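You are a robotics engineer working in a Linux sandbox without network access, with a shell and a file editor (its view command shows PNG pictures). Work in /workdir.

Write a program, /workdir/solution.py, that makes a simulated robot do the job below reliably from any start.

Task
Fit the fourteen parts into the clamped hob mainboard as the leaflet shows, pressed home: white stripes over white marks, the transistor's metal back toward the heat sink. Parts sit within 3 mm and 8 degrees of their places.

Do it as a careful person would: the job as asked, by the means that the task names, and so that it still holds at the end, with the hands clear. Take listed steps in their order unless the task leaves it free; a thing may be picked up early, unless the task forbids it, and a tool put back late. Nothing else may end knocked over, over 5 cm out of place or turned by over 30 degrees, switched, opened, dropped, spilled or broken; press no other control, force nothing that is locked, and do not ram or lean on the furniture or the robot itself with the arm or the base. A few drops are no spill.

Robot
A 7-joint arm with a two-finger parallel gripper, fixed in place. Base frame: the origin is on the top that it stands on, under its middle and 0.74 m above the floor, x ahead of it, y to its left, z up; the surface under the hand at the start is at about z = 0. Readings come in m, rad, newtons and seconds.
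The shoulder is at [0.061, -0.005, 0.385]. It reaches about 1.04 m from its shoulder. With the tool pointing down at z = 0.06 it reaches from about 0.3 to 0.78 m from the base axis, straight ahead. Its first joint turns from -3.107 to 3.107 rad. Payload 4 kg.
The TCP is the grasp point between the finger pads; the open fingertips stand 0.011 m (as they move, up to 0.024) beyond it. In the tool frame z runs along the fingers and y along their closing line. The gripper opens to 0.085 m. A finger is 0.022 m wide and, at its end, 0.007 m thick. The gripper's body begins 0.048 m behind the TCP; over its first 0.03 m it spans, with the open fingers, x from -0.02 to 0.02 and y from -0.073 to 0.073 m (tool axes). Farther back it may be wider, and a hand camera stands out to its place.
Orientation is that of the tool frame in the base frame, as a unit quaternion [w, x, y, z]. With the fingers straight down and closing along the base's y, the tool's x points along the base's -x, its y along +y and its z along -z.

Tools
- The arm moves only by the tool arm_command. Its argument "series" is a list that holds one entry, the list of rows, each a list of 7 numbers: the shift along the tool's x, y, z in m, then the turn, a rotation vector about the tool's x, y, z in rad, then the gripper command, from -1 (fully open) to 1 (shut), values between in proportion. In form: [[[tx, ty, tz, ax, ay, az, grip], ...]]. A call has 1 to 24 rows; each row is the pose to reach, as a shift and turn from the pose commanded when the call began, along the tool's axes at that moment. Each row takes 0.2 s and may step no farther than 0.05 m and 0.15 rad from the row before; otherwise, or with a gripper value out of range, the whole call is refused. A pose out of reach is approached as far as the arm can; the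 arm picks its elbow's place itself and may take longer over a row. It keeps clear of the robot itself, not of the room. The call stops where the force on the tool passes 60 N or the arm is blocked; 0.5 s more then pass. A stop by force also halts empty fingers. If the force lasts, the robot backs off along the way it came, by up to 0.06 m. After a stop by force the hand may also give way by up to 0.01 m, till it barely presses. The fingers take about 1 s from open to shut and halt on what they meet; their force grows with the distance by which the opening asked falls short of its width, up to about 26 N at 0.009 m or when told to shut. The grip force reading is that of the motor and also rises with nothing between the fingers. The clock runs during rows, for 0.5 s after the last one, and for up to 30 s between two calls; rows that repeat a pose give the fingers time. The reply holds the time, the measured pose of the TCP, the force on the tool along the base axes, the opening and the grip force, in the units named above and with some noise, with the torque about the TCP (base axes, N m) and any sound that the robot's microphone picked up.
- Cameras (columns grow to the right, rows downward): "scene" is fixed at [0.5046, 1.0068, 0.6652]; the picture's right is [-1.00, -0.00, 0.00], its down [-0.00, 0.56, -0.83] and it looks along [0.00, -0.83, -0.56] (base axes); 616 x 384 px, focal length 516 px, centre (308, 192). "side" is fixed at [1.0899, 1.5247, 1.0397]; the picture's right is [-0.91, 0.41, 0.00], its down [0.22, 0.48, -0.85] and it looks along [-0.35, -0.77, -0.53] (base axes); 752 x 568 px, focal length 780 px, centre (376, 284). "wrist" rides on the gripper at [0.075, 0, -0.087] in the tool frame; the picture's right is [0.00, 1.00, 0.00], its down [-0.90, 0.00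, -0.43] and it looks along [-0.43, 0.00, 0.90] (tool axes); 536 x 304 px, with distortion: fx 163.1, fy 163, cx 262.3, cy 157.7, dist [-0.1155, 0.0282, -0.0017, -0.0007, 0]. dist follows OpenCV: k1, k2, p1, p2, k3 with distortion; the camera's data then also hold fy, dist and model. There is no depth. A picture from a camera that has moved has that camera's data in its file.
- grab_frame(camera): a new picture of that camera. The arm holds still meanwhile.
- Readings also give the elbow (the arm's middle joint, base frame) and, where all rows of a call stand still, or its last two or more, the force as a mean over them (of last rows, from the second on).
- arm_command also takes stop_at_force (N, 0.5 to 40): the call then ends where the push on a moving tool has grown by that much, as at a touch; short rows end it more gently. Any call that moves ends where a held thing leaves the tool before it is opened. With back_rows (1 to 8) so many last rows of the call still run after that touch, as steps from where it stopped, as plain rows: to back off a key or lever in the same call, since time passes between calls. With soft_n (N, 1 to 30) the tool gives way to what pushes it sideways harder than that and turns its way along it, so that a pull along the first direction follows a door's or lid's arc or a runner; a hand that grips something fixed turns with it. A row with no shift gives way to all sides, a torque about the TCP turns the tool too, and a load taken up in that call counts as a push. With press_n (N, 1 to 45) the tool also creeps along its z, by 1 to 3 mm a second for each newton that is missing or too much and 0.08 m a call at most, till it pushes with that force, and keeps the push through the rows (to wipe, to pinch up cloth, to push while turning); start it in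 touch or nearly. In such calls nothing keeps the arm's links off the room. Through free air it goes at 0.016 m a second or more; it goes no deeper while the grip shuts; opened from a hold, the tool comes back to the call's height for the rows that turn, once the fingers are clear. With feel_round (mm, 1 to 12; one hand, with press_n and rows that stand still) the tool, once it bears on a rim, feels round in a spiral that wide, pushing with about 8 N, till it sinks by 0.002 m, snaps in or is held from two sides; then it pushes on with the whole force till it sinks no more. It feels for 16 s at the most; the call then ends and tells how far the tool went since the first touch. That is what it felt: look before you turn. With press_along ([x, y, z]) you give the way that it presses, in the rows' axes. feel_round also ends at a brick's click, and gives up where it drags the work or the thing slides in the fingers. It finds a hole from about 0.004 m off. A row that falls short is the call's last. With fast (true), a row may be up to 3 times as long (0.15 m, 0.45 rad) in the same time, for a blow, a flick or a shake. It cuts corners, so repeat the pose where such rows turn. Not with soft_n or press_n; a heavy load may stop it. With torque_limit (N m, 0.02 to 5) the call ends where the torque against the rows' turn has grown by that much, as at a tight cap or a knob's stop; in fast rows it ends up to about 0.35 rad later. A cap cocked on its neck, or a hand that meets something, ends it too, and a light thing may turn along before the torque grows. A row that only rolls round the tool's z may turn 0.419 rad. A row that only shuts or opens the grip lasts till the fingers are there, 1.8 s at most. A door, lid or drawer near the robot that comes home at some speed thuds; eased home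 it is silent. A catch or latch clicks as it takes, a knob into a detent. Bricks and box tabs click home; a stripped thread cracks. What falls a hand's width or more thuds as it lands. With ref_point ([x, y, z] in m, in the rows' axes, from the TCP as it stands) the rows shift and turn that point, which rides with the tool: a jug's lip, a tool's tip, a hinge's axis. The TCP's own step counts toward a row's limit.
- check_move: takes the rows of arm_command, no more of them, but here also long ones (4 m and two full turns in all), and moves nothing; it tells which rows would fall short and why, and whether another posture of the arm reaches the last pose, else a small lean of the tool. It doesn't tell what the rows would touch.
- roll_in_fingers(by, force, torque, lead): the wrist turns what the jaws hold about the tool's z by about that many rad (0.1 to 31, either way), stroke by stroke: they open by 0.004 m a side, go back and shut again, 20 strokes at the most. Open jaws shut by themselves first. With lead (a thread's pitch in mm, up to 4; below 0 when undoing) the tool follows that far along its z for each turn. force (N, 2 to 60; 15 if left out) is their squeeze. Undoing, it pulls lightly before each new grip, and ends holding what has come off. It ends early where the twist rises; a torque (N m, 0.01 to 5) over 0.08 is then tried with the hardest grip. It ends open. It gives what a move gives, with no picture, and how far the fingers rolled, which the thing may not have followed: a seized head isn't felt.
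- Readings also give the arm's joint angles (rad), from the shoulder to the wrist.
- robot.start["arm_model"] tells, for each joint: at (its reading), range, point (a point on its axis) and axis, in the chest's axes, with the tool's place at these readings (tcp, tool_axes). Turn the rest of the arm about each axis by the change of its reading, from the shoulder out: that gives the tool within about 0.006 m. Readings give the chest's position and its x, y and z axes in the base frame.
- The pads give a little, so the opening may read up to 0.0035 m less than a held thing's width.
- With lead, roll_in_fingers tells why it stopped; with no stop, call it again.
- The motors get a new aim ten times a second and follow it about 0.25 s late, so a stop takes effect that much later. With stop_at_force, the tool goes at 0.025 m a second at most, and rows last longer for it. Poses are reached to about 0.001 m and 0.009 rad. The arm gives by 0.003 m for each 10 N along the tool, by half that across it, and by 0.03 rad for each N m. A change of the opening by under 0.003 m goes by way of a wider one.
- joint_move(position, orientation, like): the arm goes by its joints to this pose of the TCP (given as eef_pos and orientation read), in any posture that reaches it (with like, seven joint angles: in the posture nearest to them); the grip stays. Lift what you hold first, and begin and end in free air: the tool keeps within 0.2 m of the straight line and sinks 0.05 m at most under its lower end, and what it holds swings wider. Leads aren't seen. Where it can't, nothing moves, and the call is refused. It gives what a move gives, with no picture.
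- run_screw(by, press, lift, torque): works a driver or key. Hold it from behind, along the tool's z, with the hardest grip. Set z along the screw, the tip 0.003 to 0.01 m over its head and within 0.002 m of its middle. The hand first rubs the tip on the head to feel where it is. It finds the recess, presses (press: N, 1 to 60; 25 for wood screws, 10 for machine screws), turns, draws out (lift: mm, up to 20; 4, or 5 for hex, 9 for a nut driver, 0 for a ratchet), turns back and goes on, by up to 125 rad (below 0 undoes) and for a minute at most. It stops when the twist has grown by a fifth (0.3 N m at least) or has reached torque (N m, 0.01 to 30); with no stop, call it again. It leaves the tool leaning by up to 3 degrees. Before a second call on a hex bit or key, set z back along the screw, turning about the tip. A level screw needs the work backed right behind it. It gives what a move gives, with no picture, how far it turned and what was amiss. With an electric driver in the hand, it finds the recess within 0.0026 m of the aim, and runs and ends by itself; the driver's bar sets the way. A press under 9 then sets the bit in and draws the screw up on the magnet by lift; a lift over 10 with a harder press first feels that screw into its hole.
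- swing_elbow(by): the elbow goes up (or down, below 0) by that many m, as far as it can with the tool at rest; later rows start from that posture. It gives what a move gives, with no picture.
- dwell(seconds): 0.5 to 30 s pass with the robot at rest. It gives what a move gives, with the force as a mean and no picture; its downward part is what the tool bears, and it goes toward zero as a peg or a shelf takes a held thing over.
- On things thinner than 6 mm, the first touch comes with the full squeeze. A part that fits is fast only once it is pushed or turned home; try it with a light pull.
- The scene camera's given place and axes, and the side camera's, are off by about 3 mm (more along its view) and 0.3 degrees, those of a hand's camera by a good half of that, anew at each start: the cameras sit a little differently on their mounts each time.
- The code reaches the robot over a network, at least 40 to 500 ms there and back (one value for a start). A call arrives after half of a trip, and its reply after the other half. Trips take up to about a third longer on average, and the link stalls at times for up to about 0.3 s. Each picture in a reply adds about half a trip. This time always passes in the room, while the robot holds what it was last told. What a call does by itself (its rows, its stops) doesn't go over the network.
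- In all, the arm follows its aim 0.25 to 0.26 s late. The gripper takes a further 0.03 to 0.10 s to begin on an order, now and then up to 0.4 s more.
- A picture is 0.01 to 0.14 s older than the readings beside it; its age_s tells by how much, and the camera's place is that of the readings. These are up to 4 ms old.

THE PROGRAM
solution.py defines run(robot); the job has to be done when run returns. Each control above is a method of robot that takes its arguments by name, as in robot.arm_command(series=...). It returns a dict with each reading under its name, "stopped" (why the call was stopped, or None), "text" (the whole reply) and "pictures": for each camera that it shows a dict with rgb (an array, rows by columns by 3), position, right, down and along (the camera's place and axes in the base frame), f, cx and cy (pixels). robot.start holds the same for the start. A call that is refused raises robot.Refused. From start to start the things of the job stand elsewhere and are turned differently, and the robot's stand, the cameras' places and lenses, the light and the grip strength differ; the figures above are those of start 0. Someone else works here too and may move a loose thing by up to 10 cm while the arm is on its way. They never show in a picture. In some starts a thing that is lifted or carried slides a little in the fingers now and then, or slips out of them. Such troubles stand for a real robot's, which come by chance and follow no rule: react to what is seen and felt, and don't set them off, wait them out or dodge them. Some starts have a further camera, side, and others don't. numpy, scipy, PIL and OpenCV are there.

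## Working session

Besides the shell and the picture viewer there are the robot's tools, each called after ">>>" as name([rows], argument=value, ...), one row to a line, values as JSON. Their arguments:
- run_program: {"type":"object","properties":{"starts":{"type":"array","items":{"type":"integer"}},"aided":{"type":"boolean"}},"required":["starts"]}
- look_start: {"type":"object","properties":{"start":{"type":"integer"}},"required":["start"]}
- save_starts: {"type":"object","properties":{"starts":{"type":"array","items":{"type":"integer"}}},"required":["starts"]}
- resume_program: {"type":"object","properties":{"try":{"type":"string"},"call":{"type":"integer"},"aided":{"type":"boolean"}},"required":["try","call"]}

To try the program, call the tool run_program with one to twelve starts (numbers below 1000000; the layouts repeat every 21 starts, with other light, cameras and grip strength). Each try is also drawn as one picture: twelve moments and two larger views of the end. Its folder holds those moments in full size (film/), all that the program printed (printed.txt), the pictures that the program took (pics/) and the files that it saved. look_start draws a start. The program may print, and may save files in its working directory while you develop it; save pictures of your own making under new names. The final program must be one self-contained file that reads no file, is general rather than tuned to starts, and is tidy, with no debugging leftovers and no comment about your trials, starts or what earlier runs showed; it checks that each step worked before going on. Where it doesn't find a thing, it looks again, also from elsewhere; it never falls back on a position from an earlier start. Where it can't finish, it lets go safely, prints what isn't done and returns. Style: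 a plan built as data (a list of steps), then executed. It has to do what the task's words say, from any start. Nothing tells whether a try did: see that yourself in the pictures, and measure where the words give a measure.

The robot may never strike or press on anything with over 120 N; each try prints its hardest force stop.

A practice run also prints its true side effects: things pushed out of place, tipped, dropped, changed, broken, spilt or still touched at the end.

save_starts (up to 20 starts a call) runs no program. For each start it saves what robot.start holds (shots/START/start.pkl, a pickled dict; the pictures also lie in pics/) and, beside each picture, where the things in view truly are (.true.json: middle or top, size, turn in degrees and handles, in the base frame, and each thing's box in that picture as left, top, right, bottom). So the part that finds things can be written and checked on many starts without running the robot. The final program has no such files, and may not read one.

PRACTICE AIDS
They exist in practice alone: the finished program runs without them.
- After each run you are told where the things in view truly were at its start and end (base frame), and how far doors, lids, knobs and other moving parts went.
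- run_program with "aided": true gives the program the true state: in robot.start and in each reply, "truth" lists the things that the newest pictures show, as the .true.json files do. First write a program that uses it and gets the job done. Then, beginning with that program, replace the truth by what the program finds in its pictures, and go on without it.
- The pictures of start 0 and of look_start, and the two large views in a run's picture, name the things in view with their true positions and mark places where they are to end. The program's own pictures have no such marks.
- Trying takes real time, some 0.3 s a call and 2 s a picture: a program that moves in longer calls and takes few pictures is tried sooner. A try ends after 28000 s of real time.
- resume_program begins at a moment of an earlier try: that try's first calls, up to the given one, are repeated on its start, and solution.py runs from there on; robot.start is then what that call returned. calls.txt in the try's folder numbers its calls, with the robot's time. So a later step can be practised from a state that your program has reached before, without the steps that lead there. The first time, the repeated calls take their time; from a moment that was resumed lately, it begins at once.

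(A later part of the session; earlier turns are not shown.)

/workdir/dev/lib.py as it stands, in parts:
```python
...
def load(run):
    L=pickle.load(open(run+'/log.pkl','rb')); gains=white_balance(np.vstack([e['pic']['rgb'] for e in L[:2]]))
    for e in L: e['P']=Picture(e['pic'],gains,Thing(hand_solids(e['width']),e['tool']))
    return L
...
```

```bash
cd /workdir && cat src/a_geom.py src/b_parts.py src/c_arm.py
```

```text
import collections
import functools
import itertools
from dataclasses import dataclass, replace

import cv2
import numpy as np
from scipy.optimize import least_squares
from scipy.spatial import ConvexHull
from scipy.spatial.transform import Rotation

MM = 0.001
DEG = np.pi / 180
X, Y, Z = np.eye(3)


# ---------------------------------------------------------------- geometry

def unit(v):
    return np.asarray(v, float) / (np.linalg.norm(v) + 1e-12)


def turn(vector):
    return cv2.Rodrigues(np.asarray(vector, float))[0]


def turn_vector(R):
    return Rotation.from_matrix(R).as_rotvec()


def wrap(angle):
    return (angle + np.pi) % (2 * np.pi) - np.pi


def frame(R=None, at=(0, 0, 0)):
    T = np.eye(4)
    T[:3, 3] = at
    if R is not None:
        T[:3, :3] = R
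    return T


def inverse(T):
    return frame(T[:3, :3].T, -T[:3, :3].T @ T[:3, 3])


def apply(T, points):
    return np.asarray(points) @ T[:3, :3].T + T[:3, 3]


def shifted(T, by):
    return frame(T[:3, :3], T[:3, 3] + by)


def turned(T, vector, about):
    R = turn(vector)
    return frame(R @ T[:3, :3], about + R @ (T[:3, 3] - about))


def gap(A, B):
    """Distance and angle between two poses."""
    return np.linalg.norm(A[:3, 3] - B[:3, 3]), np.linalg.norm(turn_vector(A[:3, :3].T @ B[:3, :3]))


def between(A, B, s):
    R = A[:3, :3] @ turn(s * turn_vector(A[:3, :3].T @ B[:3, :3]))
    return frame(R, A[:3, 3] + s * (B[:3, 3] - A[:3, 3]))


def line(start, end, step=0.045, angle=0.13):
    """Poses in even steps after the start, up to the end."""
    distance, turning = gap(start, end)
    count = max(1, int(np.ceil(max(distance / step, turning / angle))))
    return [between(start, end, (k + 1) / count) for k in range(count)]


def swing(a, b):
    """The smallest rotation that takes direction a to direction b."""
    axis = np.cross(a, b)
    angle = np.arctan2(np.linalg.norm(axis), np.dot(a, b))
    return turn(angle * unit(axis if angle < 3.1415 else np.cross(a, X if abs(a[0]) < 0.9 else Y)))


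def lattice(*axes):
    return np.array(list(itertools.product(*axes)), float)


def box_skin(low, high, step):
    """Points on the surface of a box."""
    points = lattice(*[np.linspace(a, b, int(np.ceil((b - a) / step)) + 1) for a, b in zip(low, high)])
    return points[(np.isclose(points, low) | np.isclose(points, high)).any(1)]


def tube_skin(radius, heights, count=14):
    angles = np.arange(count) * 2 * np.pi / count
    return np.array([[radius * np.cos(a), radius * np.sin(a), z] for z in heights for a in angles])



# ---------------------------------------------------------------- what things look like, in mm

PIN = 6 * MM
BOARD_SIZE = np.array([216, 133]) * MM
BOARD_TOP = 20 * MM
FOAM_SIZE = np.array([190, 146]) * MM
FOAM_TOP = 14 * MM
LEAFLET_FOOT = np.array([420, 193]) * MM
LEAFLET_SLANT = 27 * DEG
SHARP = ('black', 'brown', 'grey', 'white', 'yellow', 'green', 'blue', 'purple', 'mirror')


class Solid:
    """A convex prism of one paint: an outline across one axis, and its ends along that axis."""

    def __init__(self, paint, outline, low, high, axis=2):
        self.paint, self.ends = paint, np.array([low, high]) * MM
        self.outline = np.array(outline, float) * MM
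        self.axes = np.eye(3)[[i for i in range(3) if i != axis] + [axis]]
        self.edges = np.roll(self.outline, -1, 0) - self.outline
        self.out = np.array([unit(edge[::-1] * (1, -1)) for edge in self.edges])
        self.out *= np.sign(self.out[0] @ (self.outline[0] - self.outline.mean(0)))
        self.normals = np.vstack([np.c_[self.out, 0 * self.out[:, 0]], -Z, Z]) @ self.axes
        self.offsets = np.r_[(self.out * self.outline).sum(1), self.ends * (-1, 1)]
        self.corners = np.array([(*corner, end) for corner in self.outline for end in self.ends]) @ self.axes

    def patches(self, step):
        """Small pieces of the faces, and strips along their edges, as rows of middle and normal times area."""
        def spread(low, high):
            count = max(1, round(abs(high - low) / step))
            return low + (high - low) * (np.arange(count) + 0.5) / count

        def rows(flat, heights, normal, area):
            points = np.array([(*point, height) for point in flat for height in heights])
            return np.c_[points @ self.axes, np.tile(normal @ self.axes * area / len(points), (len(points), 1))]

        cap = lattice(*map(spread, self.outline.min(0), self.outline.max(0)))
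        cap = cap[(cap @ self.out.T <= self.offsets[:-2]).all(1)]
        lids, heights, tall = list(zip(self.ends[:, None], (-Z, Z))), spread(*self.ends), np.ptp(self.ends)
        faces, strips = [rows(cap, end, way, cv2.contourArea(np.float32(self.outline))) for end, way in lids], []
        for i, (corner, edge) in enumerate(zip(self.outline, self.edges)):
            length, out = np.linalg.norm(edge), np.r_[self.out[i], 0]
            foot = corner + np.outer(spread(0, length), edge / length)
            faces.append(rows(foot, heights, out, length * tall))
            strips += [rows(foot, end, normal, length * MM) for end, way in lids for normal in (way, out)]
            if self.out[i] @ self.out[i - 1] < 0.8:
                strips += [rows([corner], heights, np.r_[self.out[k], 0], tall * MM) for k in (i, i - 1)]
        return [(self.paint, np.vstack(faces))] + [('edge', np.vstack(strips))] * (self.paint in SHARP)


def block(paint, length, width, low, high, x=0, y=0):
    return Solid(paint, np.array([(-1, -1), (1, -1), (1, 1), (-1, 1)]) * (length / 2, width / 2) + (x, y), low, high)


def arc(radius, start=0, end=337.5, count=16):
    angles = np.linspace(start, end, count) * DEG
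    return radius * np.c_[np.cos(angles), np.sin(angles)]


class Thing:
    """Solids that move together."""

    def __init__(self, solids, pose=None):
        self.solids, self.pose = solids, pose
        self.normals = np.vstack([solid.normals for solid in solids]).astype(np.float32)
        self.offsets = np.concatenate([solid.offsets for solid in solids]).astype(np.float32)
        self.starts = np.cumsum([0] + [len(solid.offsets) for solid in solids[:-1]])
        self.corners = np.vstack([solid.corners for solid in solids])
        self.centre = (self.corners.min(0) + self.corners.max(0)) / 2
        self.radius = np.linalg.norm(self.corners - self.centre, axis=1).max()

    def cast(self, eye, rays):
        """For rays from the eye, in the thing's own frame: how far along each it is met, by each solid."""
        along = self.normals @ rays.T.astype(np.float32) + np.float32(1e-12)
        reach = (self.offsets - self.normals @ eye.astype(np.float32))[:, None] / along
        enter = np.maximum.reduceat(np.where(along < 0, reach, -np.inf), self.starts)
        leave = np.minimum.reduceat(np.where(along < 0, np.inf, reach), self.starts)
        return np.where((enter < leave) & (enter > 0), enter, np.inf)

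    def boxes(self):
        bounds = [(solid.corners.min(0), solid.corners.max(0)) for solid in self.solids]
        return [(self.pose @ frame(at=(low + high) / 2), (high - low) / 2) for low, high in bounds]


class Part(Thing):
    """A part's own frame has its origin under the body's middle, z up and x along the board when it is fitted.

    It may be fitted in any of its turns, may stand on its pins, and must show as plainly as its plainness says."""

    def __init__(self, name, seat, pins, solids, shape='box', turns=(0, 180), stands=False, plainness=1.0):
        self.name, self.shape, self.turns, self.stands, self.plainness = name, shape, turns, stands, plainness
        self.confirmed, self.handled, self.fitted, self.doubted, self.lost_at = False, False, False, False, None
        self.missed, self.failed, self.rested, self.fumbles = [], [], [], 0
        self.lead = 0.03 if turns == (0,) else 0.008
        self.seat = np.r_[np.array(seat) * MM, 0]
        body = np.vstack([solid.corners for solid in solids])
        self.size = np.r_[2 * np.abs(body[:, :2]).max(0), body[:, 2].max()]
        self.middle, self.thin = Z * self.size[2] / 2, shape == 'box' and self.size[1] < 8 * MM
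        self.flank = min(body[side * body[:, 0] > self.size[0] / 2 - 0.5 * MM, 2].max() for side in (1, -1))
        pins = [np.append(pin, 0)[:2] for pin in pins]
        self.pins = np.array([(*pin, 0) for pin in pins]).reshape(-1, 3) * MM
        super().__init__(solids + [block('pin', 0.6, 0.6, -PIN / MM, -0.5, *pin) for pin in pins])
        self.paints = sorted({'edge', 'sheen'} | {solid.paint for solid in self.solids})
        self.fine, self.coarse = self.surface(self.radius / 14), self.surface(self.radius / 6)
        areas = np.bincount(self.fine[2], np.linalg.norm(self.fine[1], axis=1), len(self.paints))
        weights = {paint: area * (1 if paint == 'black' else 3) for area, paint in zip(areas, self.paints) if paint in PAINTS}
        self.telling = [max(weights, key=weights.get)] + ['metal'] * ('mirror' in self.paints)
        self.hull = self.corners[ConvexHull(self.corners).vertices]
        self.skin = np.vstack([self.coarse[0][::4], self.hull])
        self.rests = self.balances()

    def boxes(self):
        return [(self.pose @ frame(at=self.middle), self.size / 2)]

    def lose(self, place=None):
        """Forget the pose, but keep the place where the part was last known to be."""
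        if self.lost_at is None and self.pose is not None:
            self.lost_at = apply(self.pose, self.middle)
        self.pose, self.lost_at = None, self.lost_at if place is None else place

    def balances(self):
        """The directions in the part's frame that may point up when it lies still on a level surface."""
        planes = ConvexHull(self.hull).equations
        normals, heights = planes[:, :3], -planes[:, :3] @ self.middle - planes[:, 3]
        steady = ((normals * heights[:, None]) @ normals.T - heights < 1e-5).all(1)
        ups = [Z] if self.shape == 'rod' else [Z, -Z, Y, X] if self.shape == 'can' else [Z, -Z]
        for up in -normals[steady][np.argsort(heights[steady])] if self.shape != 'rod' else ():
            if abs(up[2]) < 0.95 and all((turn(angle * DEG * Z) @ up) @ other < 0.9 for angle in self.turns for other in ups[2:]):
                ups.append(up)
        return ups

    def surface(self, step):
        """The middles, the normals times the areas, and the paints' numbers of patches that cover the part."""
        patches = [item for solid in self.solids for item in solid.patches(step)]
        paints = np.concatenate([[self.paints.index(paint)] * len(rows) for paint, rows in patches])
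        points, areas = np.hsplit(np.vstack([rows for _, rows in patches]).astype(np.float32), 2)
        outside = points + 0.02 * MM * areas / np.linalg.norm(areas, axis=1, keepdims=True)
        bare = np.maximum.reduceat(outside @ self.normals.T - self.offsets, self.starts, 1).min(1) > 0
        return points[bare], areas[bare], paints[bare]


def printed_box(paint, length, width, height):
    return [block(paint, length, width, 0, height), block('print', 0.65 * length, 4.5, height - 0.1, height + 0.05)]


def can_capacitor(paint, radius, height):
    stripe = np.vstack([arc(radius + 0.2, 134, 226, 6), arc(0.62 * radius, 226, 134, 2)])
    return [Solid(paint, arc(radius), 0, height), Solid('white', stripe, 4, height + 0.05),
            Solid('any', arc(0.6 * radius), 1, height + 0.1)]


def heat_sink():
    fins = [block(*fin, x) for x in np.linspace(-39.2, 39.2, 13) for fin in (('metal', 1.6, 27.8, 4, 31.9), ('ridge', 0.8, 28, 5, 32))]
    return [block('metal', 80, 28, 0, 5), block('smooth', 76, 24, -0.05, 0.1), *fins]


def parts_list():
    """The parts in the leaflet's order, with their seats on the board."""
    return [
        Part('heat sink', (-56, 42), (-28, 28), heat_sink(), stands=True, plainness=0.7),
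        Part('transistor', (-82, 23), (-5.4, 0, 5.4),
             [block('black', 16, 3.6, 0, 21, y=-0.7), block('mirror', 15.5, 1.4, 0, 20.9, y=1.8), block('ridge', 15, 0.6, 20, 21, y=1.8)], turns=(0,)),
        Part('rectifier', (-36, 23), (-12.5, -2.5, 5, 12.5),
             [Solid('brown', [(-15, 0), (15, 0), (15, 20), (-10, 20), (-15, 15)], -2.5, 2.5, 1)], turns=(0,)),
        Part('black capacitor', (80, 42), (-15, 15), printed_box('black', 36, 17, 28)),
        Part('ring choke', (24, 42), (-8, 8),
             [block('black', 26, 14, 0, 3), Solid('copper', arc(16.5) + (0, 19.5), -4.5, 4.5, 1),
              Solid('copper', arc(13.5) + (0, 19.5), -7.9, 7.9, 1), Solid('any', arc(7) + (0, 19.5), -8, 8, 1)],
             'ring', plainness=0.55),
        Part('transformer', (78, 0), ((-6, -6), (6, -6), (-6, 6), (6, 6)),
             [block('black', 17, 17, 0, 2), block('black', 21, 7, 2, 21), block('red', 13.5, 19, 3.5, 18)], stands=True),
        Part('grey capacitor', (20, 0), (-13, 13), printed_box('grey', 32, 19, 30)),
        Part('control card', (-58, -6), (-12, 5, 12),
             [block('black', 30, 4, 0, 4), block('green', 40, 1.6, 4, 28), block('black', 18, 2, 11, 21, -5, -1.8),
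              block('any', 10, 0.4, 9, 23, 11, -1)], turns=(0,)),
        Part('relay', (4, -42), (-6, 6), printed_box('white', 19, 16, 16)),
        Part('yellow capacitor', (-34, -42), (-10.5, 10.5), printed_box('yellow', 27, 13, 22)),
        Part('fuse', (-82, -42), (), [Solid(paint, arc(3.15, 0, 330, 12) + (0, 3.15), low, high, 0) for paint, low, high in
                                      (('metal', -16, -10), ('white', -10, 10), ('metal', 10, 16))], 'rod', plainness=1.4),
        Part('buzzer', (93, -42), (-5, 5), [Solid('black', arc(8), 0, 14), Solid('brass', arc(1.9), 1, 14.05)], 'can'),
        Part('purple can', (64, -42), (-2.5, 2.5), can_capacitor('purple', 6, 21), 'can', turns=(0,)),
        Part('blue can', (36, -42), (-3.75, 3.75), can_capacitor('blue', 7.5, 25), 'can', turns=(0,)),
    ]


def board_solids():
    return [block('slate', 253, 147, -20, -1.5), block('orange', 216, 133, -2, 0),
            *[block('any', 14, 14, -2, 3, x) for x in (-112, 112)], *[block('any', 7, 10, 0, 11, x, -42) for x in (-94, -70)],
            block('white', 9, 18, -1, 0.05, 29, -42), block('white', 8, 16, -1, 0.05, 58, -42)]


def foam_solids():
    length, width = FOAM_SIZE / MM
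    return [block('pink', length, width, -2, 0), block('shade', length + 1, width + 1, -FOAM_TOP / MM, -1)]


def leaflet_solids():
    """A block whose front is the leaflet's slanting face."""
    return [block('any', LEAFLET_FOOT[0] / MM + 4, 174, 0, 302, y=84)]


def stand_solids():
    return [block('any', 220, 360, -5, 105, 20, 45), block('any', 120, 120, 0, 500, 60), block('any', 220, 220, 0, 60)]


def hand_solids(width):
    """Generous bounds of what the hand hides from its camera."""
    tip, inner = fingertip(width) / MM, width / 2 / MM
    fingers = [block('any', length, thick + 1, tip - 40, tip - short, y=side * (inner + back + thick / 2))
               for side in (-1, 1) for length, thick, back, short in ((23, 7, 0, -0.5), (16, 7, 7, 6))]
    return fingers + [Solid('any', [(-inner - 17, tip - 33), (inner + 17, tip - 33), (85, -66), (85, -80), (-85, -80), (-85, -66)],
                            -20, 20, 0)]

# ---------------------------------------------------------------- the arm

STROKE = 0.085
LOOK_OPENING = 0.02
STIFFNESS = 2300
DOWNWARD = np.diag([1.0, -1.0, -1.0])


def fingertip(width):
    """How far the fingertips stand beyond the TCP at this opening."""
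    link = 0.05715
    return 0.011 + link * (np.sqrt(1 - (width / 2 / link - 0.1045) ** 2) - 0.769)


def grip_for(opening):
    return float(np.clip(1 - 2 * opening / STROKE, -1, 1))


class Kinematics:
    def __init__(self, start):
        model, chest = start['arm_model'], np.array(start['chest position'])
        self.zero, self.limits = np.array(model['at']), np.array(model['range'])
        self.points = np.array(model['point']) + chest
        self.axes = np.array([unit(axis) for axis in model['axis']])
        self.tool = frame(Rotation.from_matrix(np.array(model['tool_axes']).T).as_matrix(), model['tcp'] + chest)
        self.skew = np.array([np.cross(np.eye(3), axis) for axis in self.axes])
        tool, points, _ = self.forward(np.zeros(7))
        self.shoulder = np.array([*points[0, :2], points[1, 2]])
        self.upper, self.lower, self.hand = np.diff([*points[[1, 3, 5], 2], tool[2, 3]])

    def forward(self, joints):
        delta = (np.asarray(joints) - self.zero)[:, None, None]
        turns = np.eye(3) + np.sin(delta) * self.skew + (1 - np.cos(delta)) * self.skew @ self.skew
        R, t, points, axes = np.eye(3), np.zeros(3), np.empty((7, 3)), np.empty((7, 3))
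        for i in range(7):
            points[i], axes[i] = R @ self.points[i] + t, R @ self.axes[i]
            R = R @ turns[i]
            t = points[i] - R @ self.points[i]
        return frame(R, t) @ self.tool, points, axes

    def margin(self, joints):
        return np.minimum(joints - self.limits[:, 0], self.limits[:, 1] - joints).min(-1)

    def postures(self, T):
        """Postures with the elbow up that put the tool at T, as (ease, joints), the easiest first."""
        reach = T[:3, 3] - self.hand * T[:3, 2] - self.shoulder
        length = np.linalg.norm(reach)
        if not 0.262 < length < self.upper + self.lower - 0.012 or np.hypot(*reach[:2]) < 0.15:
            return []
        ahead = reach / length
        up = unit(Z - ahead * ahead[2])
        cosine = (self.upper ** 2 + length ** 2 - self.lower ** 2) / (2 * self.upper * length)
        found = []
        for swivel in (0, 0.35, -0.35, 0.7, -0.7):
            arm = cosine * ahead + np.sqrt(1 - cosine ** 2) * turn(swivel * ahead) @ up
            forearm = (reach - self.upper * arm) / self.lower
            j1, j2 = np.arctan2(arm[1], arm[0]), np.arccos(arm[2])
            R = turn(j1 * Z) @ turn(j2 * Y)
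            x, y, z = R.T @ forearm
            j3, j4 = -np.arctan2(y, x), np.arccos(np.clip(z, -1, 1))
            W = (R @ turn(-j3 * Z) @ turn(j4 * Y)).T @ T[:3, :3] @ np.diag([-1, -1, 1])
            for side in (1, -1):
                j5, j6 = -np.arctan2(side * W[1, 2], side * W[0, 2]), side * np.arccos(np.clip(W[2, 2], -1, 1))
                j7 = -np.arctan2(side * W[2, 1], -side * W[2, 0])
                joints = np.array([j1, j2, j3, j4, j5, j6, j7])
                room = self.margin(joints)
                if room > 0.08 and abs(j5) < 2.1:
                    found.append((min(room, 0.5) - 0.3 * abs(swivel) - 0.03 * abs(j5), joints))
        return sorted(found, key=lambda item: -item[0])

    def track(self, joints, poses):
        """The posture in which the least joint motion through these poses ends, or None if it meets a limit."""
        for T in poses:
            for _ in range(6):
                tool, points, axes = self.forward(joints)
                miss = np.r_[T[:3, 3] - tool[:3, 3], 0.3 * cv2.Rodrigues(T[:3, :3] @ tool[:3, :3].T)[0].ravel()]
                if np.linalg.norm(miss) < 2 * MM:
                    break
                jacobian = np.vstack([np.cross(axes, tool[:3, 3] - points).T, 0.3 * axes.T])
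                step = jacobian.T @ np.linalg.solve(jacobian @ jacobian.T + 1e-4 * np.eye(6), miss)
                joints = joints + step * min(1, 0.25 / np.abs(step).max())
            if self.margin(joints) < 0.04 or np.linalg.norm(miss) > 5 * MM or points[3, 2] < 0.36:
                return None
        return joints

    def ease(self, T):
        found = self.postures(T)
        return found[0][0] if found else -np.inf

    def bearing(self, T):
        """A pose as azimuth, radius, height, lean and roll about the arm's column."""
        x, y = T[:2, 3] - self.shoulder[:2]
        azimuth = np.arctan2(y, x)
        R = turn(-azimuth * Z) @ T[:3, :3]
        lean = swing(-Z, R[:, 2])
        level = lean.T @ R
        return np.array([azimuth, np.hypot(x, y), T[2, 3], *turn_vector(lean)[:2], np.arctan2(level[1, 0], level[0, 0])])

    def pose(self, bearing):
        azimuth, radius, height, lean_x, lean_y, roll = bearing
        R = turn(azimuth * Z) @ turn([lean_x, lean_y, 0]) @ turn(roll * Z) @ DOWNWARD
        return frame(R, [*(self.shoulder[:2] + radius * np.array([np.cos(azimuth), np.sin(azimuth)])), height])


class Arm:
    def __init__(self, robot):
        self.robot, self.kinematics, self.grip, self.snapped = robot, Kinematics(robot.start), -1.0, False
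        self.read(robot.start)
        self.aim = self.pose

    def read(self, reply):
        w, x, y, z = reply['orientation']
        self.pose = frame(Rotation.from_quat([x, y, z, w]).as_matrix(), reply['eef_pos'])
        self.joints, self.force = np.array(reply['joint angles']), np.array(reply.get('mean force', reply['force']))
        self.width, self.stopped, self.reply = reply['width'], reply['stopped'], reply
        heard = str(reply.get('heard'))
        self.snapped = (self.snapped or 'snap' in heard) and heard.rfind('pop') <= heard.rfind('snap')

    def rows(self, poses, grips):
        steps = [inverse(self.aim) @ T for T in poses]
        return [[*map(float, S[:3, 3]), *map(float, turn_vector(S[:3, :3])), float(g)] for S, g in zip(steps, grips)]

    def follow(self, poses, grips=None, **options):
        """Run the tool through these poses; tells whether it got to the last one."""
        grips = [self.grip] * len(poses) if grips is None else grips
        for i in range(0, len(poses), 22):
            batch, width = poses[i:i + 22], self.width
            self.read(self.robot.arm_command(series=[self.rows(batch, grips[i:i + 22])], **options))
            self.aim, self.grip = batch[-1], grips[i + len(batch) - 1]
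            short = 'out of reach' in self.reply['text']
            if self.stopped or short or 'press_n' in options:
                self.aim = self.pose
            if 'left the tool' in str(self.stopped) and (self.grip < 1 or abs(self.width - width) < 2 * MM):
                k = i + int(np.argmin([np.dot(gap(T, self.pose), (1, 0.2)) for T in batch]))
                onto = line(self.aim, poses[k])
                return self.follow(onto + poses[k + 1:], [grips[k]] * len(onto) + grips[k + 1:], **options)
            if self.stopped or short:
                return False
        return True

    def move(self, T, step=0.045, rest=1, **options):
        return self.follow(line(self.aim, T, step) + [T] * rest, **options)

    def open_to(self, width, wait=0):
        self.follow([self.aim] * (1 + wait), [grip_for(width)] * (1 + wait))

    def rest(self):
        """Wait until the tool has caught up with its aim; tells whether it is about there."""
        for _ in range(3):
            before = self.pose
            if gap(before, self.aim)[0] > 1.8 * MM:
                self.follow([self.aim])
            if gap(before, self.pose)[0] < 0.5 * MM:
                break
        away = gap(self.pose, self.aim)[0]
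        self.aim = self.pose if away > 2.5 * MM else self.aim
        return away < 0.015

    def rise(self, height):
        """Go straight up, also past a stop."""
        goal = shifted(self.aim, Z * height)
        if height > 0 and not self.move(goal, step=0.008 if height < 0.07 else 0.03, rest=0):
            self.move(shifted(self.aim, Z * max(goal[2, 3] - self.aim[2, 3], 0)), step=0.008, rest=0)

    def ease_off(self, push=0.0):
        """Give way to the forces on the tool, but for this push downward."""
        force = np.array(self.reply['force'])
        for _ in range(3):
            excess = force - push * Z
            if np.abs(excess).max() < 1.2:
                break
            self.move(shifted(self.aim, 0.85 * excess * (np.abs(excess) > 0.8) / STIFFNESS), rest=2)
            force = self.force

    def press(self, force, rows=7, shift=0 * Z, **options):
        """Push straight down, moving sideways by this shift; tells whether something has snapped home."""
        self.follow([shifted(self.aim, shift)] * rows, press_n=force, press_along=(-self.aim[2, :3]).tolist(), **options)
        return self.snapped

    def miss(self, T, point):
        return apply(T, point) - apply(self.pose, point)

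    def steer(self, T, point, **options):
        """Move so that this point of the tool comes to where it is at T; a slight turn is left as it is."""
        twist = turn_vector(T[:3, :3] @ self.pose[:3, :3].T)
        aim = turned(self.aim, twist * (np.linalg.norm(twist) > 0.016), apply(self.aim, point))
        return self.move(shifted(aim, self.miss(T, point)), **options)

    def jump(self, T, joints):
        x, y, z, w = map(float, Rotation.from_matrix(T[:3, :3]).as_quat())
        try:
            self.read(self.robot.joint_move(position=T[:3, 3].tolist(), orientation=[w, x, y, z], like=joints.tolist()))
        except self.robot.Refused:
            return False
        self.aim = self.pose
        return not self.stopped
```

```bash
cd /workdir && cat src/g_scene.py; cat dev/w.sh; ls runs | tail -15
```

```text
# ---------------------------------------------------------------- what stands where

WORKPLACE = (1.5, 0.9)
UNSEEN_HEIGHT = 0.09  # a thin, shiny top doesn't show, so unknown things count as this tall
BOUNDLESS_TABLE = Thing([block('table', 4000, 4000, -30, 0)], frame())
COME_IN_FOAM = ('transistor', 'rectifier', 'control card')
SEARCH_ORDER = ('yellow capacitor', 'blue can', 'purple can', 'ring choke', 'transformer', 'heat sink', 'control card',
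                'black capacitor', 'grey capacitor', 'rectifier', 'relay', 'transistor', 'buzzer', 'fuse')


class Scene:
    def __init__(self):
        self.parts, self.clutter, self.foreign = parts_list(), [], []
        self.table, self.green = BOUNDLESS_TABLE, np.zeros((0, 3))
        self.board = Thing(board_solids())
        self.foams, self.tall = [], [Thing(stand_solids(), frame())]

    def things(self, but=()):
        """All that stands on the table, as far as its place is known."""
        return [thing for thing in (self.board, *self.foams, *self.tall, *self.parts) if thing.pose is not None and thing not in but]

    def obstacles(self, but=()):
        obstacles = Obstacles([box for thing in self.things(but) for box in thing.boxes()] + self.clutter)
        obstacles.front = unit(self.tall[-1].pose[:3, 1] * (-1, -1, 0))
        return obstacles

    def floor(self, height=0.0):
        """The board's frame, at this height over the table."""
        return frame(self.board.pose[:3, :3], (*self.board.pose[:2, 3], height))

    def seats(self, part):
        return [self.board.pose @ frame(turn(angle * DEG * Z), part.seat) for angle in part.turns]

    def loose(self):
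        return [part for part in self.parts if not part.fitted]

    def loose_near(self, pose, part, within):
        """The other loose parts that come this close to the part at this pose, the nearest first."""
        box = Obstacles([(pose @ frame(at=part.middle), part.size / 2)])
        others = [(box.distances(apply(other.pose, other.skin)).min(), other) for other in self.loose()
                  if other is not part and other.pose is not None]
        return [other for room, other in sorted(others, key=lambda item: item[0]) if room < within]

    def ground(self, points, but=None):
        """The height of what a thing would rest on at these points."""
        heights = np.zeros(points.shape[:-1])
        fitted = [part for part in self.parts if part.fitted and part is not but]
        for pose, half in self.board.boxes()[:2] + [thing.boxes()[0] for thing in self.foams + fitted]:
            heights[(np.abs(apply(inverse(pose), points)[..., :2]) < half[:2]).all(-1)] = pose[2, 3] + half[2]
        return heights

    def on_board(self, part):
        return part.pose is not None and self.ground(apply(part.pose, part.middle), part) > FOAM_TOP + 2 * MM

    def in_foam(self, part):
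        """Tells whether the part stands with its pins in a foam block."""
        return part.pose[2, 2] > 0.9 and np.allclose((part.pose[2, 3], self.ground(part.pose[:3, 3])), FOAM_TOP, atol=PIN / 2)

    def edge_holding(self, part):
        """The direction into the foam block in whose edge the part's pins stick, if they do."""
        for foam in self.foams if part.pose[2, 2] > 0.95 and len(part.pins) else ():
            x, y, z = apply(inverse(foam.pose), part.pose[:3, 3])
            beyond = np.abs((x, y)) - FOAM_SIZE / 2
            if abs(z) < PIN / 2 and abs(beyond.max()) < np.abs(part.pins).max() + 4 * MM:
                return -foam.pose[:3, beyond.argmax()] * np.sign((x, y)[beyond.argmax()])
        return None

    def on_table(self, points, margin=0.0):
        top = self.table.solids[0]
        return (apply(inverse(self.table.pose), points)[..., :2] @ top.out.T < top.offsets[:-2] - margin).all(-1)

    def map_out(self, pictures):
        """Find the table's outline, the wall, the leaflet and the foam blocks; tells whether all are there."""
        if not pictures:
            return False
        unhidden = [np.float32(picture.render([BOUNDLESS_TABLE, self.tall[0]])[1] == 'table') for picture in pictures]

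        def shows(points, paint):
            seen = np.array([np.where(picture.sample(points, mask) > 0.99, likeness(picture.sample(points), paint) > 1.5, np.nan)
                             for picture, mask in zip(pictures, unhidden)])
            return np.nansum(seen, 0), np.isfinite(seen).sum(0)

        def pink(points):
            count, views = shows(points, 'pink')
            return (2 * count - views) / np.maximum(views, 1)

        def covered(points):
            count, views = shows(points, 'table')
            return np.where(count > 0, -1, (views > 0) * self.on_table(points))

        sheet = Sheet(self.floor(), WORKPLACE, 5 * MM)
        green = cv2.morphologyEx(np.uint8(shows(sheet.points, 'table')[0] > 0), cv2.MORPH_OPEN, np.ones((9, 9)))
        if not green.any():
            return False
        self.green = np.vstack([self.green, sheet.place(cv2.convexHull(cv2.findNonZero(green))[:, 0])])
        outline = cv2.approxPolyDP(cv2.convexHull(np.float32(apply(inverse(sheet.pose), self.green)[:, :2])), 0.01, True)[:, 0]
        self.table = Thing([Solid('table', outline / MM, -30, 0)], self.floor())
        self.foams = [Thing(foam_solids(), pose) for vote, pose in find_rectangles(pink, self.floor(FOAM_TOP), WORKPLACE, FOAM_SIZE, 3) if vote > 0.55]
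        vote, foot = find_rectangles(covered, self.floor() @ frame(at=0.25 * Y), (1.0, 0.5), LEAFLET_FOOT, 1, np.arange(-30, 31, 5) * DEG)[0]
        face = foot @ frame(turn(-LEAFLET_SLANT * X), -Y * LEAFLET_FOOT[1] / 2)
        behind = max(outline[:, 1].max(), apply(inverse(self.floor()), foot[:3, 3])[1] + LEAFLET_FOOT[1] / 2)
        wall = Thing([block('any', 3000, 100, 0, 900, y=behind / MM + 50)], self.floor())
        self.tall[1:] = [wall, Thing(leaflet_solids(), face)]
        debug('map', round(vote, 2), apply(inverse(self.floor()), foot[:3, 3]), len(self.foams))
        return vote > 0.4 and len(self.foams) == 2

    def judge(self, part, place, pictures, count=3, thorough=True):
        """The part's pose near this place as the pictures show it, or None if they don't show the place."""
        views = views_of(part, place, pictures, [self.table, *self.things([part])], count)
        levels = np.unique(self.ground(place + np.vstack([0 * Z, tube_skin(part.radius / 2, [0], 8)]), part))
        return estimate(part, place, views, levels, self.obstacles([part]), thorough) if views else None

    def match(self, part, pose, pictures):
        """How well the pictures agree with the part at this pose, or None if they don't show it."""
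        views = views_of(part, apply(pose, part.middle), pictures, [self.table, *self.things([part])], 3)
        tallies = [view.tally(pose[None], view.shown(pose, part.fine)) for view in views]
        return sum((value * cover).sum() for value, cover in tallies) / (sum(cover.sum() for _, cover in tallies) + 1) if views else None

    def spot(self, pictures, parts, least=0.1, around=None, span=WORKPLACE, rises=(5,)):
        """Give a rough pose to those of these parts that the pictures show where nothing known stands."""
        sheet = Sheet(self.floor() if around is None else frame(at=around * (1, 1, 0)), span, 2.5 * MM)
        ground = self.ground(sheet.points)
        points = np.vstack([np.dstack([sheet.points[..., :2], ground + rise * MM]) for rise in rises])
        shares, total = dict.fromkeys(PAINTS, 0), np.full(points.shape[:2], 3, np.float32)
        for picture in pictures:
            depth, paints = picture.render([self.table, *self.things()])
            rays = picture.pose[:3, 3] - points
            distance = np.linalg.norm(rays, axis=-1)
            weight = np.float32((picture.sample(points, depth * (paints != 'any')) > distance - 5 * MM) * rays[..., 2] / distance ** 3)
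            for paint, purity in purities(picture.rgb, backdrop(picture.rgb, paints)).items():
                shares[paint] += weight * np.nan_to_num(picture.sample(points, purity))
            total += weight
        layers = points.reshape(-1, *ground.shape, 3)
        near = 1 / (1 + (np.maximum(np.linalg.norm(layers[0] - self.board.pose[:3, 3], axis=-1) - 0.4, 0) / 0.1) ** 2)
        room = Obstacles([box for thing in self.tall for box in thing.boxes()]).distances(layers[0].reshape(-1, 3)).min(0)
        near *= np.clip(room.reshape(ground.shape) / (12 * MM), 0, 1)
        in_foam = cv2.erode(np.uint8(np.abs(ground - FOAM_TOP) < MM), np.ones((11, 11)))
        for part in sorted(parts, key=lambda part: SEARCH_ORDER.index(part.name)):
            prior = near * (1 + 1.5 * in_foam * (part.name in COME_IN_FOAM and not part.handled))
            for place in part.missed:
                prior = prior * np.where(np.linalg.norm((layers[0] - place)[..., :2], axis=-1) < part.radius + 5 * MM, 0.4, 1)
            evidence = sum(shares[paint] for paint in part.telling) / total
            self.pick_out(part, pictures, sheet, layers, evidence.reshape(-1, *ground.shape), prior, least * part.plainness)

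    def pick_out(self, part, pictures, sheet, layers, evidence, prior, least):
        """Put the part on that patch of its colour which it fits best; the evidence is given at layers of points."""
        inner, outer = np.prod(np.sort(part.size)[1:]) ** 0.5 / 4 / sheet.cell, 1.3 * part.radius / sheet.cell
        votes = prior * [cv2.GaussianBlur(layer, (0, 0), inner) - cv2.GaussianBlur(layer, (0, 0), outer) for layer in evidence]
        heights, votes = votes.argmax(0), votes.max(0)
        for other in self.loose():
            if other.pose is not None:
                cells = sheet.cells(apply(inverse(sheet.pose) @ other.pose, other.hull))
                cv2.fillConvexPoly(votes, cv2.convexHull(np.int32(cells.round())), 0)
        cells = [cell for vote, cell in sheet.peaks(votes, part.radius + 5 * MM, 7) if vote > max(least / 2, 0.3 * votes.max())]
        if part.lost_at is not None:
            cells.append(np.unravel_index(np.linalg.norm(sheet.points - part.lost_at, axis=-1).argmin(), votes.shape)[::-1])
        found = []
        for x, y in cells:
            place = layers[heights[y, x], y, x]
            place = np.r_[place[:2], max(place[2], layers[0, y, x, 2] - 5 * MM + part.size.min() / 2)]
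            foreign = Obstacles(self.foreign).distances(place[None]).min(initial=1) < 3 * MM
            guess = None if foreign and part.confirmed or not votes[y, x] else self.judge(part, place, pictures, thorough=False)
            if guess and guess.fit > least and guess.match > 2 * least - 0.3:
                found.append((prior[y, x] * guess.merit * (0.4 if foreign else 1), guess, votes[y, x]))
        debug('spot', part.name, [(round(float(v), 2), round(g.match, 2), round(float(r), 2), round(g.fit, 2), apply(inverse(self.floor()), g.pose[:3, 3]).round(3).tolist()) for r, g, v in found])
        if found:
            part.pose = max(found, key=lambda item: item[0])[1].pose

    def confirm(self, part):
        """The part has been made out from close by, so whatever stands there is not foreign to the job."""
        part.confirmed, part.lost_at = True, None
        self.foreign = [box for box in self.foreign if np.linalg.norm((box[0] - part.pose)[:2, 3]) > part.radius + 0.015]

    def mistaken(self, part, guess, pictures):
        """Tells whether another loose part explains the pictures clearly better than this guess; it is then put there."""
        place, part.pose = apply(guess.pose, part.middle), None
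        for other in self.loose():
            if other is not part and 0.6 < other.radius / part.radius < 1.7:
                rival = self.judge(other, place, pictures, thorough=False)
                if rival and rival.match > max(guess.match + 0.1, 0.4) and rival.merit > max(guess.merit, 0.25) \
                        and np.linalg.norm(apply(rival.pose, other.middle) - place) < 0.6 * other.radius:
                    other.pose = rival.pose
                    return True
        part.pose = guess.pose
        return False

    def find_clutter(self, pictures):
        """Box in whatever else stands about: columns that look strange and that no picture sees through."""
        sheet, sights = Sheet(self.floor(), WORKPLACE, 5 * MM), []
        for picture in pictures:
            depth, paints = picture.render([self.table, *self.things()])
            strange = np.uint8(backdrop(picture.rgb, paints) < 1)
            plain = 1 - cv2.dilate(strange | np.uint8(paints == 'any'), np.ones((4, 4)))
            sights.append((picture, depth * plain, cv2.dilate(cv2.erode(strange, np.ones((2, 2))), np.ones((5, 5)))))
        ground = self.ground(sheet.points)
        known = Obstacles([box for thing in self.things(self.foams) for box in thing.boxes()])
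        room = np.array([known.distances(row).min(0) for row in np.dstack([sheet.points[..., :2], ground + 5 * MM])])
        standing, heights = self.on_table(sheet.points, 0.03) & (room > 12 * MM), np.zeros(ground.shape)
        for rise in np.arange(5, 120, 10) * MM:
            points = np.dstack([sheet.points[..., :2], ground + rise])
            through = sum(picture.sample(points, depth) > np.linalg.norm(points - picture.pose[:3, 3], axis=-1)
                          for picture, depth, _ in sights)
            odd = sum(picture.sample(points, strange) > 0.5 for picture, _, strange in sights)
            standing &= (through == 0) & (odd > (rise < 0.01))
            heights[standing] = ground[standing] + (rise + 10 * MM if rise < 0.11 else 0.3)
        raised = cv2.erode(np.uint8(ground > 0), np.ones((5, 5))) > 0
        bare = cv2.erode(np.uint8(ground == 0), np.ones((5, 5))) > 0
        _, labels, stats, _ = cv2.connectedComponentsWithStats(np.uint8(bare & (heights > 0)))
        heights = np.where((labels > 0) & (stats[labels, cv2.CC_STAT_AREA] > 4), np.maximum(heights, UNSEEN_HEIGHT), heights * raised)
        self.clutter = []
        for row, tops in enumerate(heights.reshape(len(heights) // 2, 2, -1, 2).max((1, 3))):
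            for height, cells in itertools.groupby(range(len(tops)), tops.__getitem__):
                if height:
                    cells = list(cells)
                    middle = sheet.place((cells[0] + cells[-1] + 0.5, 2 * row + 0.5)) + Z * height / 2
                    self.clutter.append((frame(sheet.pose[:3, :3], middle), np.array([len(cells) * sheet.cell, sheet.cell, height / 2])))
#!/bin/bash
# w.sh RUN PART : the log lines of a part's attempts
awk -v p="$2" '/=====/{on=index($0,"===== "p)>0} on{print}' /workdir/runs/$1/debug.txt | grep -v "travel\|=====\| map \| spot \|descend\|slide\|it sank\|NOWAY\|DETOUR\|${3:-zzzz}" | sed -E "s/stopped in row [0-9]+: the force on the tool changed.*/touch/; s/; the commanded pose is now the measured one//; s/([0-9]\.[0-9]{3})[0-9]+/\1/g; s/ None$//; s/, /,/g; s/  +/ /g; s/-?0\.0([],])/0\1/g; s/\.0([],])/\1/g; s/\{'name.*'centre': //; s/'size.*'yaw'/yaw/; s/'//g; s/ $2//; s/TROUBLE/!!/" | cut -c1-190
022_start55
022_start56
022_start60
022_start61
023_start63
023_start66
023_start67
023_start68
023_start72
023_start73
023_start74
023_start78
023_start79
023_start80
023_start83
```

```bash
cd /workdir && for r in 72 74 83 73 63; do echo "--- $r"; dev/w.sh 023_start$r fuse "hover\|NO VIEW"; done; cat dev/dbg.py
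```

```text
--- 72
#664 inspect 3 (0.58,0.75,0.738,False,at [-41.7,90,3.1] up [0,0,1] yaw -165,ERR [0,1.7,0.1] dyaw 179 tilt 0/0)
#664 move set_down 5.8 -1.1 0.006 0.002 [[0,-1,0],[0.7,0,-0.7]] at [-75,-135,3.2] up [0,0,1] yaw -134
#674 shut 0.006 0.006 [-0.461 -1.144 -0.554 ] [-0.04 -0.13 0.31]
#678 down [0.647 0.44 0. ] [0.3 0.5 1.8] touch
#690 inspect 3 (0.62,0.75,0.752,False,at [-75.3,-132.3,3.2] up [0,0,1] yaw -139,ERR [0.2,-0.9,0.1] dyaw 179 tilt 0/0)
#690 move clip_in 12.6 4.1 0.006 0.004 [[0,-1,0],[0,0,-1]] at [-82,-42,33.3] up [0,0,1] yaw 180
#699 shut 0.006 0.006 [-0.409 0.145 1.781] [-0.18 -0.08 0.11]
#705 on clips [0.235 0.615 0.4 ] [-0.3 0.1 -0.2]
#711 top touch [-0.7 0.3 5.4] True 0
#712 top press 10 [0.9 0.6 1.3] [-1.12 -0.77 7.83] False
#713 top press 14 [ 0. -1. 1.7] [-0.43 0.6 8.1 ] True
--- 74
#609 inspect 3 (0.6,0.75,0.749,False,at [-45.9,-134.4,3.1] up [0,0,1] yaw -60,ERR [0.5,-0.4,0.1] dyaw 0 tilt 0/0)
#609 move clip_in 12.6 4.1 0.006 0.004 [[0,-1,0],[0,0,-1]] at [-82,-42,33.3] up [0,0,1] yaw 180
#620 shut 0.006 0.006 [-0.435 -0.367 1.781] [0.1 0.14 0.29]
#627 on clips [-0.492 1.271 0.2 ] [-0.6 -0.6 1.3]
#634 top touch [-0.2 0.4 5.4] True 0
#635 top press 10 [0.2 1.1 1.3] [-1.01 -1. 7.14] True
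--- 83
#459 inspect 3 (0.63,0.79,0.785,False,at [390.4,-8.1,3.1] up [0,0,1] yaw -150,ERR [-0.1,0.3,0.1] dyaw 0 tilt 0/0)
#459 move set_down 7.5 1.7 0.006 0.004 [[0,-1,0],[0.3,0,-1]] at [-105,-195,3.2] up [0,0,1] yaw -134
#469 shut 0.006 0.006 [ 0.515 -0.472 1.160] [-0.24 0.21 0.27]
#474 down [-1.022 0.519 0. ] [ 1. -0.2 0.2] touch
#484 inspect 3 (0.64,0.77,0.767,False,at [-104.9,-195.5,3.1] up [0,0,1] yaw -135,ERR [0.3,0.3,0.1] dyaw 0 tilt 0/0)
#484 move clip_in 12.6 4.1 0.006 0.004 [[0,-1,0],[0,0,-1]] at [-82,-42,33.3] up [0,0,1] yaw 180
#493 shut 0.006 0.006 [1.568 1.902 1.781] [0.09 0.12 0.38]
#499 on clips [-0.436 0.762 0.2 ] [-1.1 0.6 0.8]
#505 top touch [-0.8 0.2 5.4] True 0
#506 top press 10 [-0.1 0.8 1.8] [-1.21 -0.85 7.34] True
--- 73
#805 inspect 3 (0.66,0.8,0.805,False,at [364.6,124.6,3.1] up [0,0,1] yaw 177,ERR [0.2,0.3,0.1] dyaw 179 tilt 0/0)
#805 move clip_in 12.6 4.1 0.006 0.004 [[0,-1,0],[0,0,-1]] at [-82,-42,33.3] up [0,0,1] yaw 180
#814 shut 0.006 0.006 [-0.792 -0.298 1.781] [0.13 0.11 0.11]
#821 on clips [ 0.502 -0.456 0.4 ] [ 0.4 -0.3 -1. ]
#829 top touch [ 0.1 -0.4 5.7] True 0
#830 top press 10 [1.5 0.9 1.5] [-2.06 -0.34 7.66] True
--- 63
#740 inspect 3 (0.64,0.77,0.772,False,at [376.3,112.7,3.1] up [0,0,1] yaw -1,ERR [-0.1,-0.4,0.1] dyaw 179 tilt 0/0)
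#740 move clip_in 12.6 4.1 0.006 0.004 [[0,-1,0],[0,0,-1]] at [-82,-42,33.3] up [0,0,1] yaw 180
#749 shut 0.006 0.006 [-1.298 -0.150 1.581] [-0.06 0.02 -0.1 ]
#756 on clips [-0.236 -1.089 0.1 ] [1. 0.3 1.4]
#762 top touch [ 1.9 -0.7 5.6] True 0
#763 top press 10 [ 2.8 -0. 1.6] [-1.83 -0.85 7.8 ] True
import pickle, time, sys, traceback
np.set_printoptions(precision=4,suppress=True,linewidth=200,legacy='1.25')
LOG=[]; NOTES=[]; TRUTH={}
DBG=open('debug.txt','w')
def debug(*a): print('#%d'%len(LOG),*a,file=DBG,flush=True)
TN={'heat sink':'heat sink','transistor':'power transistor','rectifier':'rectifier module','black capacitor':'black film capacitor','ring choke':'ring choke','transformer':'small transformer','grey capacitor':'grey film capacitor','control card':'control card','relay':'white relay','yellow capacitor':'yellow film capacitor','fuse':'ceramic fuse','buzzer':'buzzer','purple can':'purple can capacitor','blue can':'blue can capacitor'}
def pose_text(scene,part,T): L=inverse(scene.floor())@T; return 'at %s up %s yaw %d'%((apply(L,part.middle)*1000).round(1).tolist(),L[2,:3].round(2).tolist(),np.arctan2(L[1,0],L[0,0])/DEG)
def truth_off(scene,part):
    t=TRUTH.get(TN[part.name]); return 0 if t is None else np.linalg.norm(apply(part.pose,part.centre)-t['centre'])
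def truth_text(scene,part,T):
    t=TRUTH.get(TN[part.name])
    if t is None: return ''
    return 'ERR %s dyaw %d tilt %d/%d'%(((apply(T,part.centre)-t['centre'])*1000).round(1).tolist(),(np.arctan2(T[1,0],T[0,0])/DEG-t['yaw']+90)%360-90,np.arccos(np.clip(T[2,2],-1,1))/DEG,t['tilt'])
def tag(p,job): p.call=len(LOG); p.meta=(len(LOG),job.arm.pose.copy(),job.arm.width); return p
def note(kind,job,part,pictures):
    s=job.scene
    NOTES.append(dict(kind=kind,handled=bool(part and part.handled),around=part and part.lost_at,call=len(LOG),part=part and part.name,pics=[p.meta for p in pictures],gains=job.gains,mount=job.mount,board=s.board.pose,table=(s.table.solids[0].outline,s.table.pose),foams=[f.pose for f in s.foams],tall=[t.pose for t in s.tall],wall=s.tall[1].centre,clutter=list(s.clutter),foreign=list(s.foreign),flags={p.name:(p.handled,p.confirmed,list(p.missed)) for p in s.parts},poses={p.name:(p.pose,p.fitted) for p in s.parts},truth=dict(TRUTH)))
class Rec:
    def __init__(s,robot):
        s.r=robot; s.start=robot.start; s.Refused=robot.Refused
        for t in s.start.get('truth',[]): TRUTH[t['name']]=t
    def __getattr__(s,name):
        def f(**k):
            if len(LOG)>1500: raise KeyboardInterrupt('watchdog')
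            try: r=getattr(s.r,name)(**k)
            except s.Refused as e: LOG.append((name,k,{})); debug('REFUSED',name,e); raise
            LOG.append((name,k,{a:b for a,b in r.items() if a!='pictures'}))
            for t in r.get('truth',[]): TRUTH[t['name']]=t
            if r.get('stopped') and 'stop_at_force' not in k: debug('STOP',r['stopped'],r['force'])
            if r.get('heard') and r['heard']!='snap': debug('HEARD',r['heard'])
            return r
        return f

def inhand(job,part,held):
    if 'Fake' in str(type(job.robot)): return
    TRUTH.pop(TN[part.name],None); p=job.picture(); T=job.arm.pose@held; t=TRUTH.get(TN[part.name])
    note('inhand',job,part,[p]); NOTES[-1]['held']=held
    if t is not None:
        a=unit(job.arm.pose[:3,1]*(1,1,0)); M=np.c_[a,np.cross(Z,a),Z]
        debug('inhand',part.name,((t['centre']-apply(T,part.centre))*1000@M).round(1),'dyaw',round((t['yaw']-np.arctan2(T[1,0],T[0,0])/DEG+90)%180-90),'tilt',t['tilt'],'toolz',(job.arm.pose[:3,2]@M).round(1),'match',job.scene.match(part,T,[p]))
```

```bash
cd /workdir && ls runs/023_start72 && cat dev/lib.py && cat dev/tail.py && python3 - <<'E'
import pickle
d=pickle.load(open('runs/023_start72/log.pkl','rb'))
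print(type(d), len(d))
LOG=d[0] if isinstance(d,(list,tuple)) else d
print(type(LOG))
E
```

```text
calls.txt
debug.txt
film
film.png
log.pkl
pics
printed.txt
solution.py
import sys,pickle,glob,time,os,traceback
os.environ['OPENBLAS_NUM_THREADS']='1'; os.environ['OMP_NUM_THREADS']='1'
for f in sorted(glob.glob('/workdir/src/[a-z]_*.py')): exec(compile(open(f).read(),f,'exec'))
cv2.setNumThreads(1)
np.set_printoptions(precision=4,suppress=True,linewidth=200,legacy='1.25')
exec([l for l in open('/workdir/dev/dbg.py') if l.startswith('TN')][0])
def debug(*a): pass
RUNS=sorted(glob.glob('/workdir/runs/00[89]_*'),key=lambda r:int(r.split('start')[1])%21)
def load(run):
    L=pickle.load(open(run+'/log.pkl','rb')); gains=white_balance(np.vstack([e['pic']['rgb'] for e in L[:2]]))
    for e in L: e['P']=Picture(e['pic'],gains,Thing(hand_solids(e['width']),e['tool']))
    return L
def truth_of(L,name,i):
    for e in L[i::-1]+L[i:]:
        for t in e['truth']:
            if t['name']==name: return t
def scenery(L,board):
    out=[Thing(board_solids(),board)]; seen=[]
    for e in L:
        for t in e['truth']:
            if 'pink' in t['name'] and not any(np.linalg.norm(np.subtract(t['centre'],s))<0.05 for s in seen):
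                seen.append(t['centre']); out.append(Thing([block('pink',190,146,0,14)],frame(turn(t['yaw']*DEG*Z),(*t['centre'][:2],board[2,3]-0.02))))
            if t['name']=='leaflet' and abs(apply(inverse(board),t['centre'])[0])<0.2 and not any(np.linalg.norm(np.subtract(t['centre'],s))<0.05 for s in seen):
                seen.append(t['centre']); out.append(Thing([Solid('any',[(-96,0),(96,0),(39,265)],-210,210,0)],frame(turn(t['yaw']*DEG*Z),(*t['centre'][:2],board[2,3]-0.02))))
    return out
def overlay(P,part,pose,size=200,others=[]):
    c=apply(pose,part.centre); v=c-P.pose[:3,3]; z=unit(v); x=unit(np.cross(z,Z)) if z[2]>-0.99 else unit(np.cross(z,X)); y=np.cross(z,x)
    s=Sheet(frame(np.stack([x,y,z],1),c),(2.6*part.radius,)*2,2.6*part.radius/size)
    im=np.clip(255*(np.nan_to_num(P.sample(s.points))/200).clip(0)**0.75,0,255).astype(np.uint8)
    eye=apply(inverse(pose),P.pose[:3,3]); h=part.cast(eye,apply(inverse(pose),s.points.reshape(-1,3))-eye)
    lab=np.where(np.isfinite(h.min(0)),np.array([part.paints.index(q.paint) for q in part.solids])[h.argmin(0)]+1,0).reshape(size,size).astype(np.uint8)
    edge=(cv2.dilate(lab,np.ones((2,2)))!=cv2.erode(lab,np.ones((2,2)))); im[edge]=im[edge]*0.4+np.array([255,0,255])*0.6
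    return im
def sheet(tiles,cols,name='v/a.png'):
    tiles=list(tiles)
    while len(tiles)%cols: tiles.append(np.zeros_like(tiles[0]))
    cv2.imwrite(name,np.vstack([np.hstack(tiles[i:i+cols]) for i in range(0,len(tiles),cols)])[...,::-1])

exec(''.join(l for l in open('/workdir/dev/dbg.py') if l.startswith('def pose_text')))

def note(*a): pass
def inhand(*a): pass
def truth_text(*a): return ''
def truth_off(*a): return 0
def tag(p,j): return p

import json
class Run:
    """A program run's pictures and notes."""
    def __init__(s,name):
        s.L,s.N=pickle.load(open(f'/workdir/runs/{name}/log.pkl','rb'))
        fs=sorted(glob.glob(f'/workdir/runs/{name}/pics/*_wrist.png'),key=lambda f:int(f.split('/')[-1].split('_')[0]))[1:]
        s.files=dict(zip([i+1 for i,(n,k,r) in enumerate(s.L) if n=='grab_frame'],fs)); s.start=int(name.split('start')[1])
    def state(s,call):
        r=[r for n,k,r in s.L[:call] if 'eef_pos' in r][-1]; w,x,y,z=r['orientation']
        return frame(Rotation.from_quat([x,y,z,w]).as_matrix(),r['eef_pos']),r['width']
    def note(s,call): return ([n for n in s.N if n['call']<=call] or s.N[:1])[-1]
    def picture(s,call):
        call=min(s.files,key=lambda c:abs(c-call)); n=s.note(call); f=s.files[call]; d=json.load(open(f[:-3]+'json')); d['rgb']=cv2.imread(f)[...,::-1]
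        T,w=s.state(call); return Picture(d,n['gains'],Thing(hand_solids(w),T)).mounted(n['mount'])
    def scene(s,call): return scene_of(s.note(call))
def layout(k):
    n=pickle.load(open(f'/workdir/v/scene{k}.pkl','rb')); return scene_of(n),n['start']
def scene_of(n):
        S=Scene(); S.board.pose=n['board']; S.table=Thing([Solid('table',n['table'][0]/MM,-30,0)],n['table'][1])
        S.foams=[Thing(foam_solids(),p) for p in n['foams']]; S.clutter=n['clutter']
        S.tall[1:]=[Thing([block('any',3000,100,0,900,y=n['wall'][1]/MM)],n['tall'][1]),Thing(leaflet_solids(),n['tall'][2])]
        for p in S.parts: p.pose,p.fitted=n['poses'][p.name]
        return S

_run=run
def run(robot):
    t0=time.time()
    try: _run(Rec(robot))
    except BaseException: traceback.print_exc(file=sys.stdout); traceback.print_exc(file=DBG)
    finally:
        pickle.dump((LOG,NOTES),open('log.pkl','wb')); print('cpu',round(time.process_time()),'wall',round(time.time()-t0),'calls',len(LOG))
<class 'tuple'> 2
<class 'list'>
```

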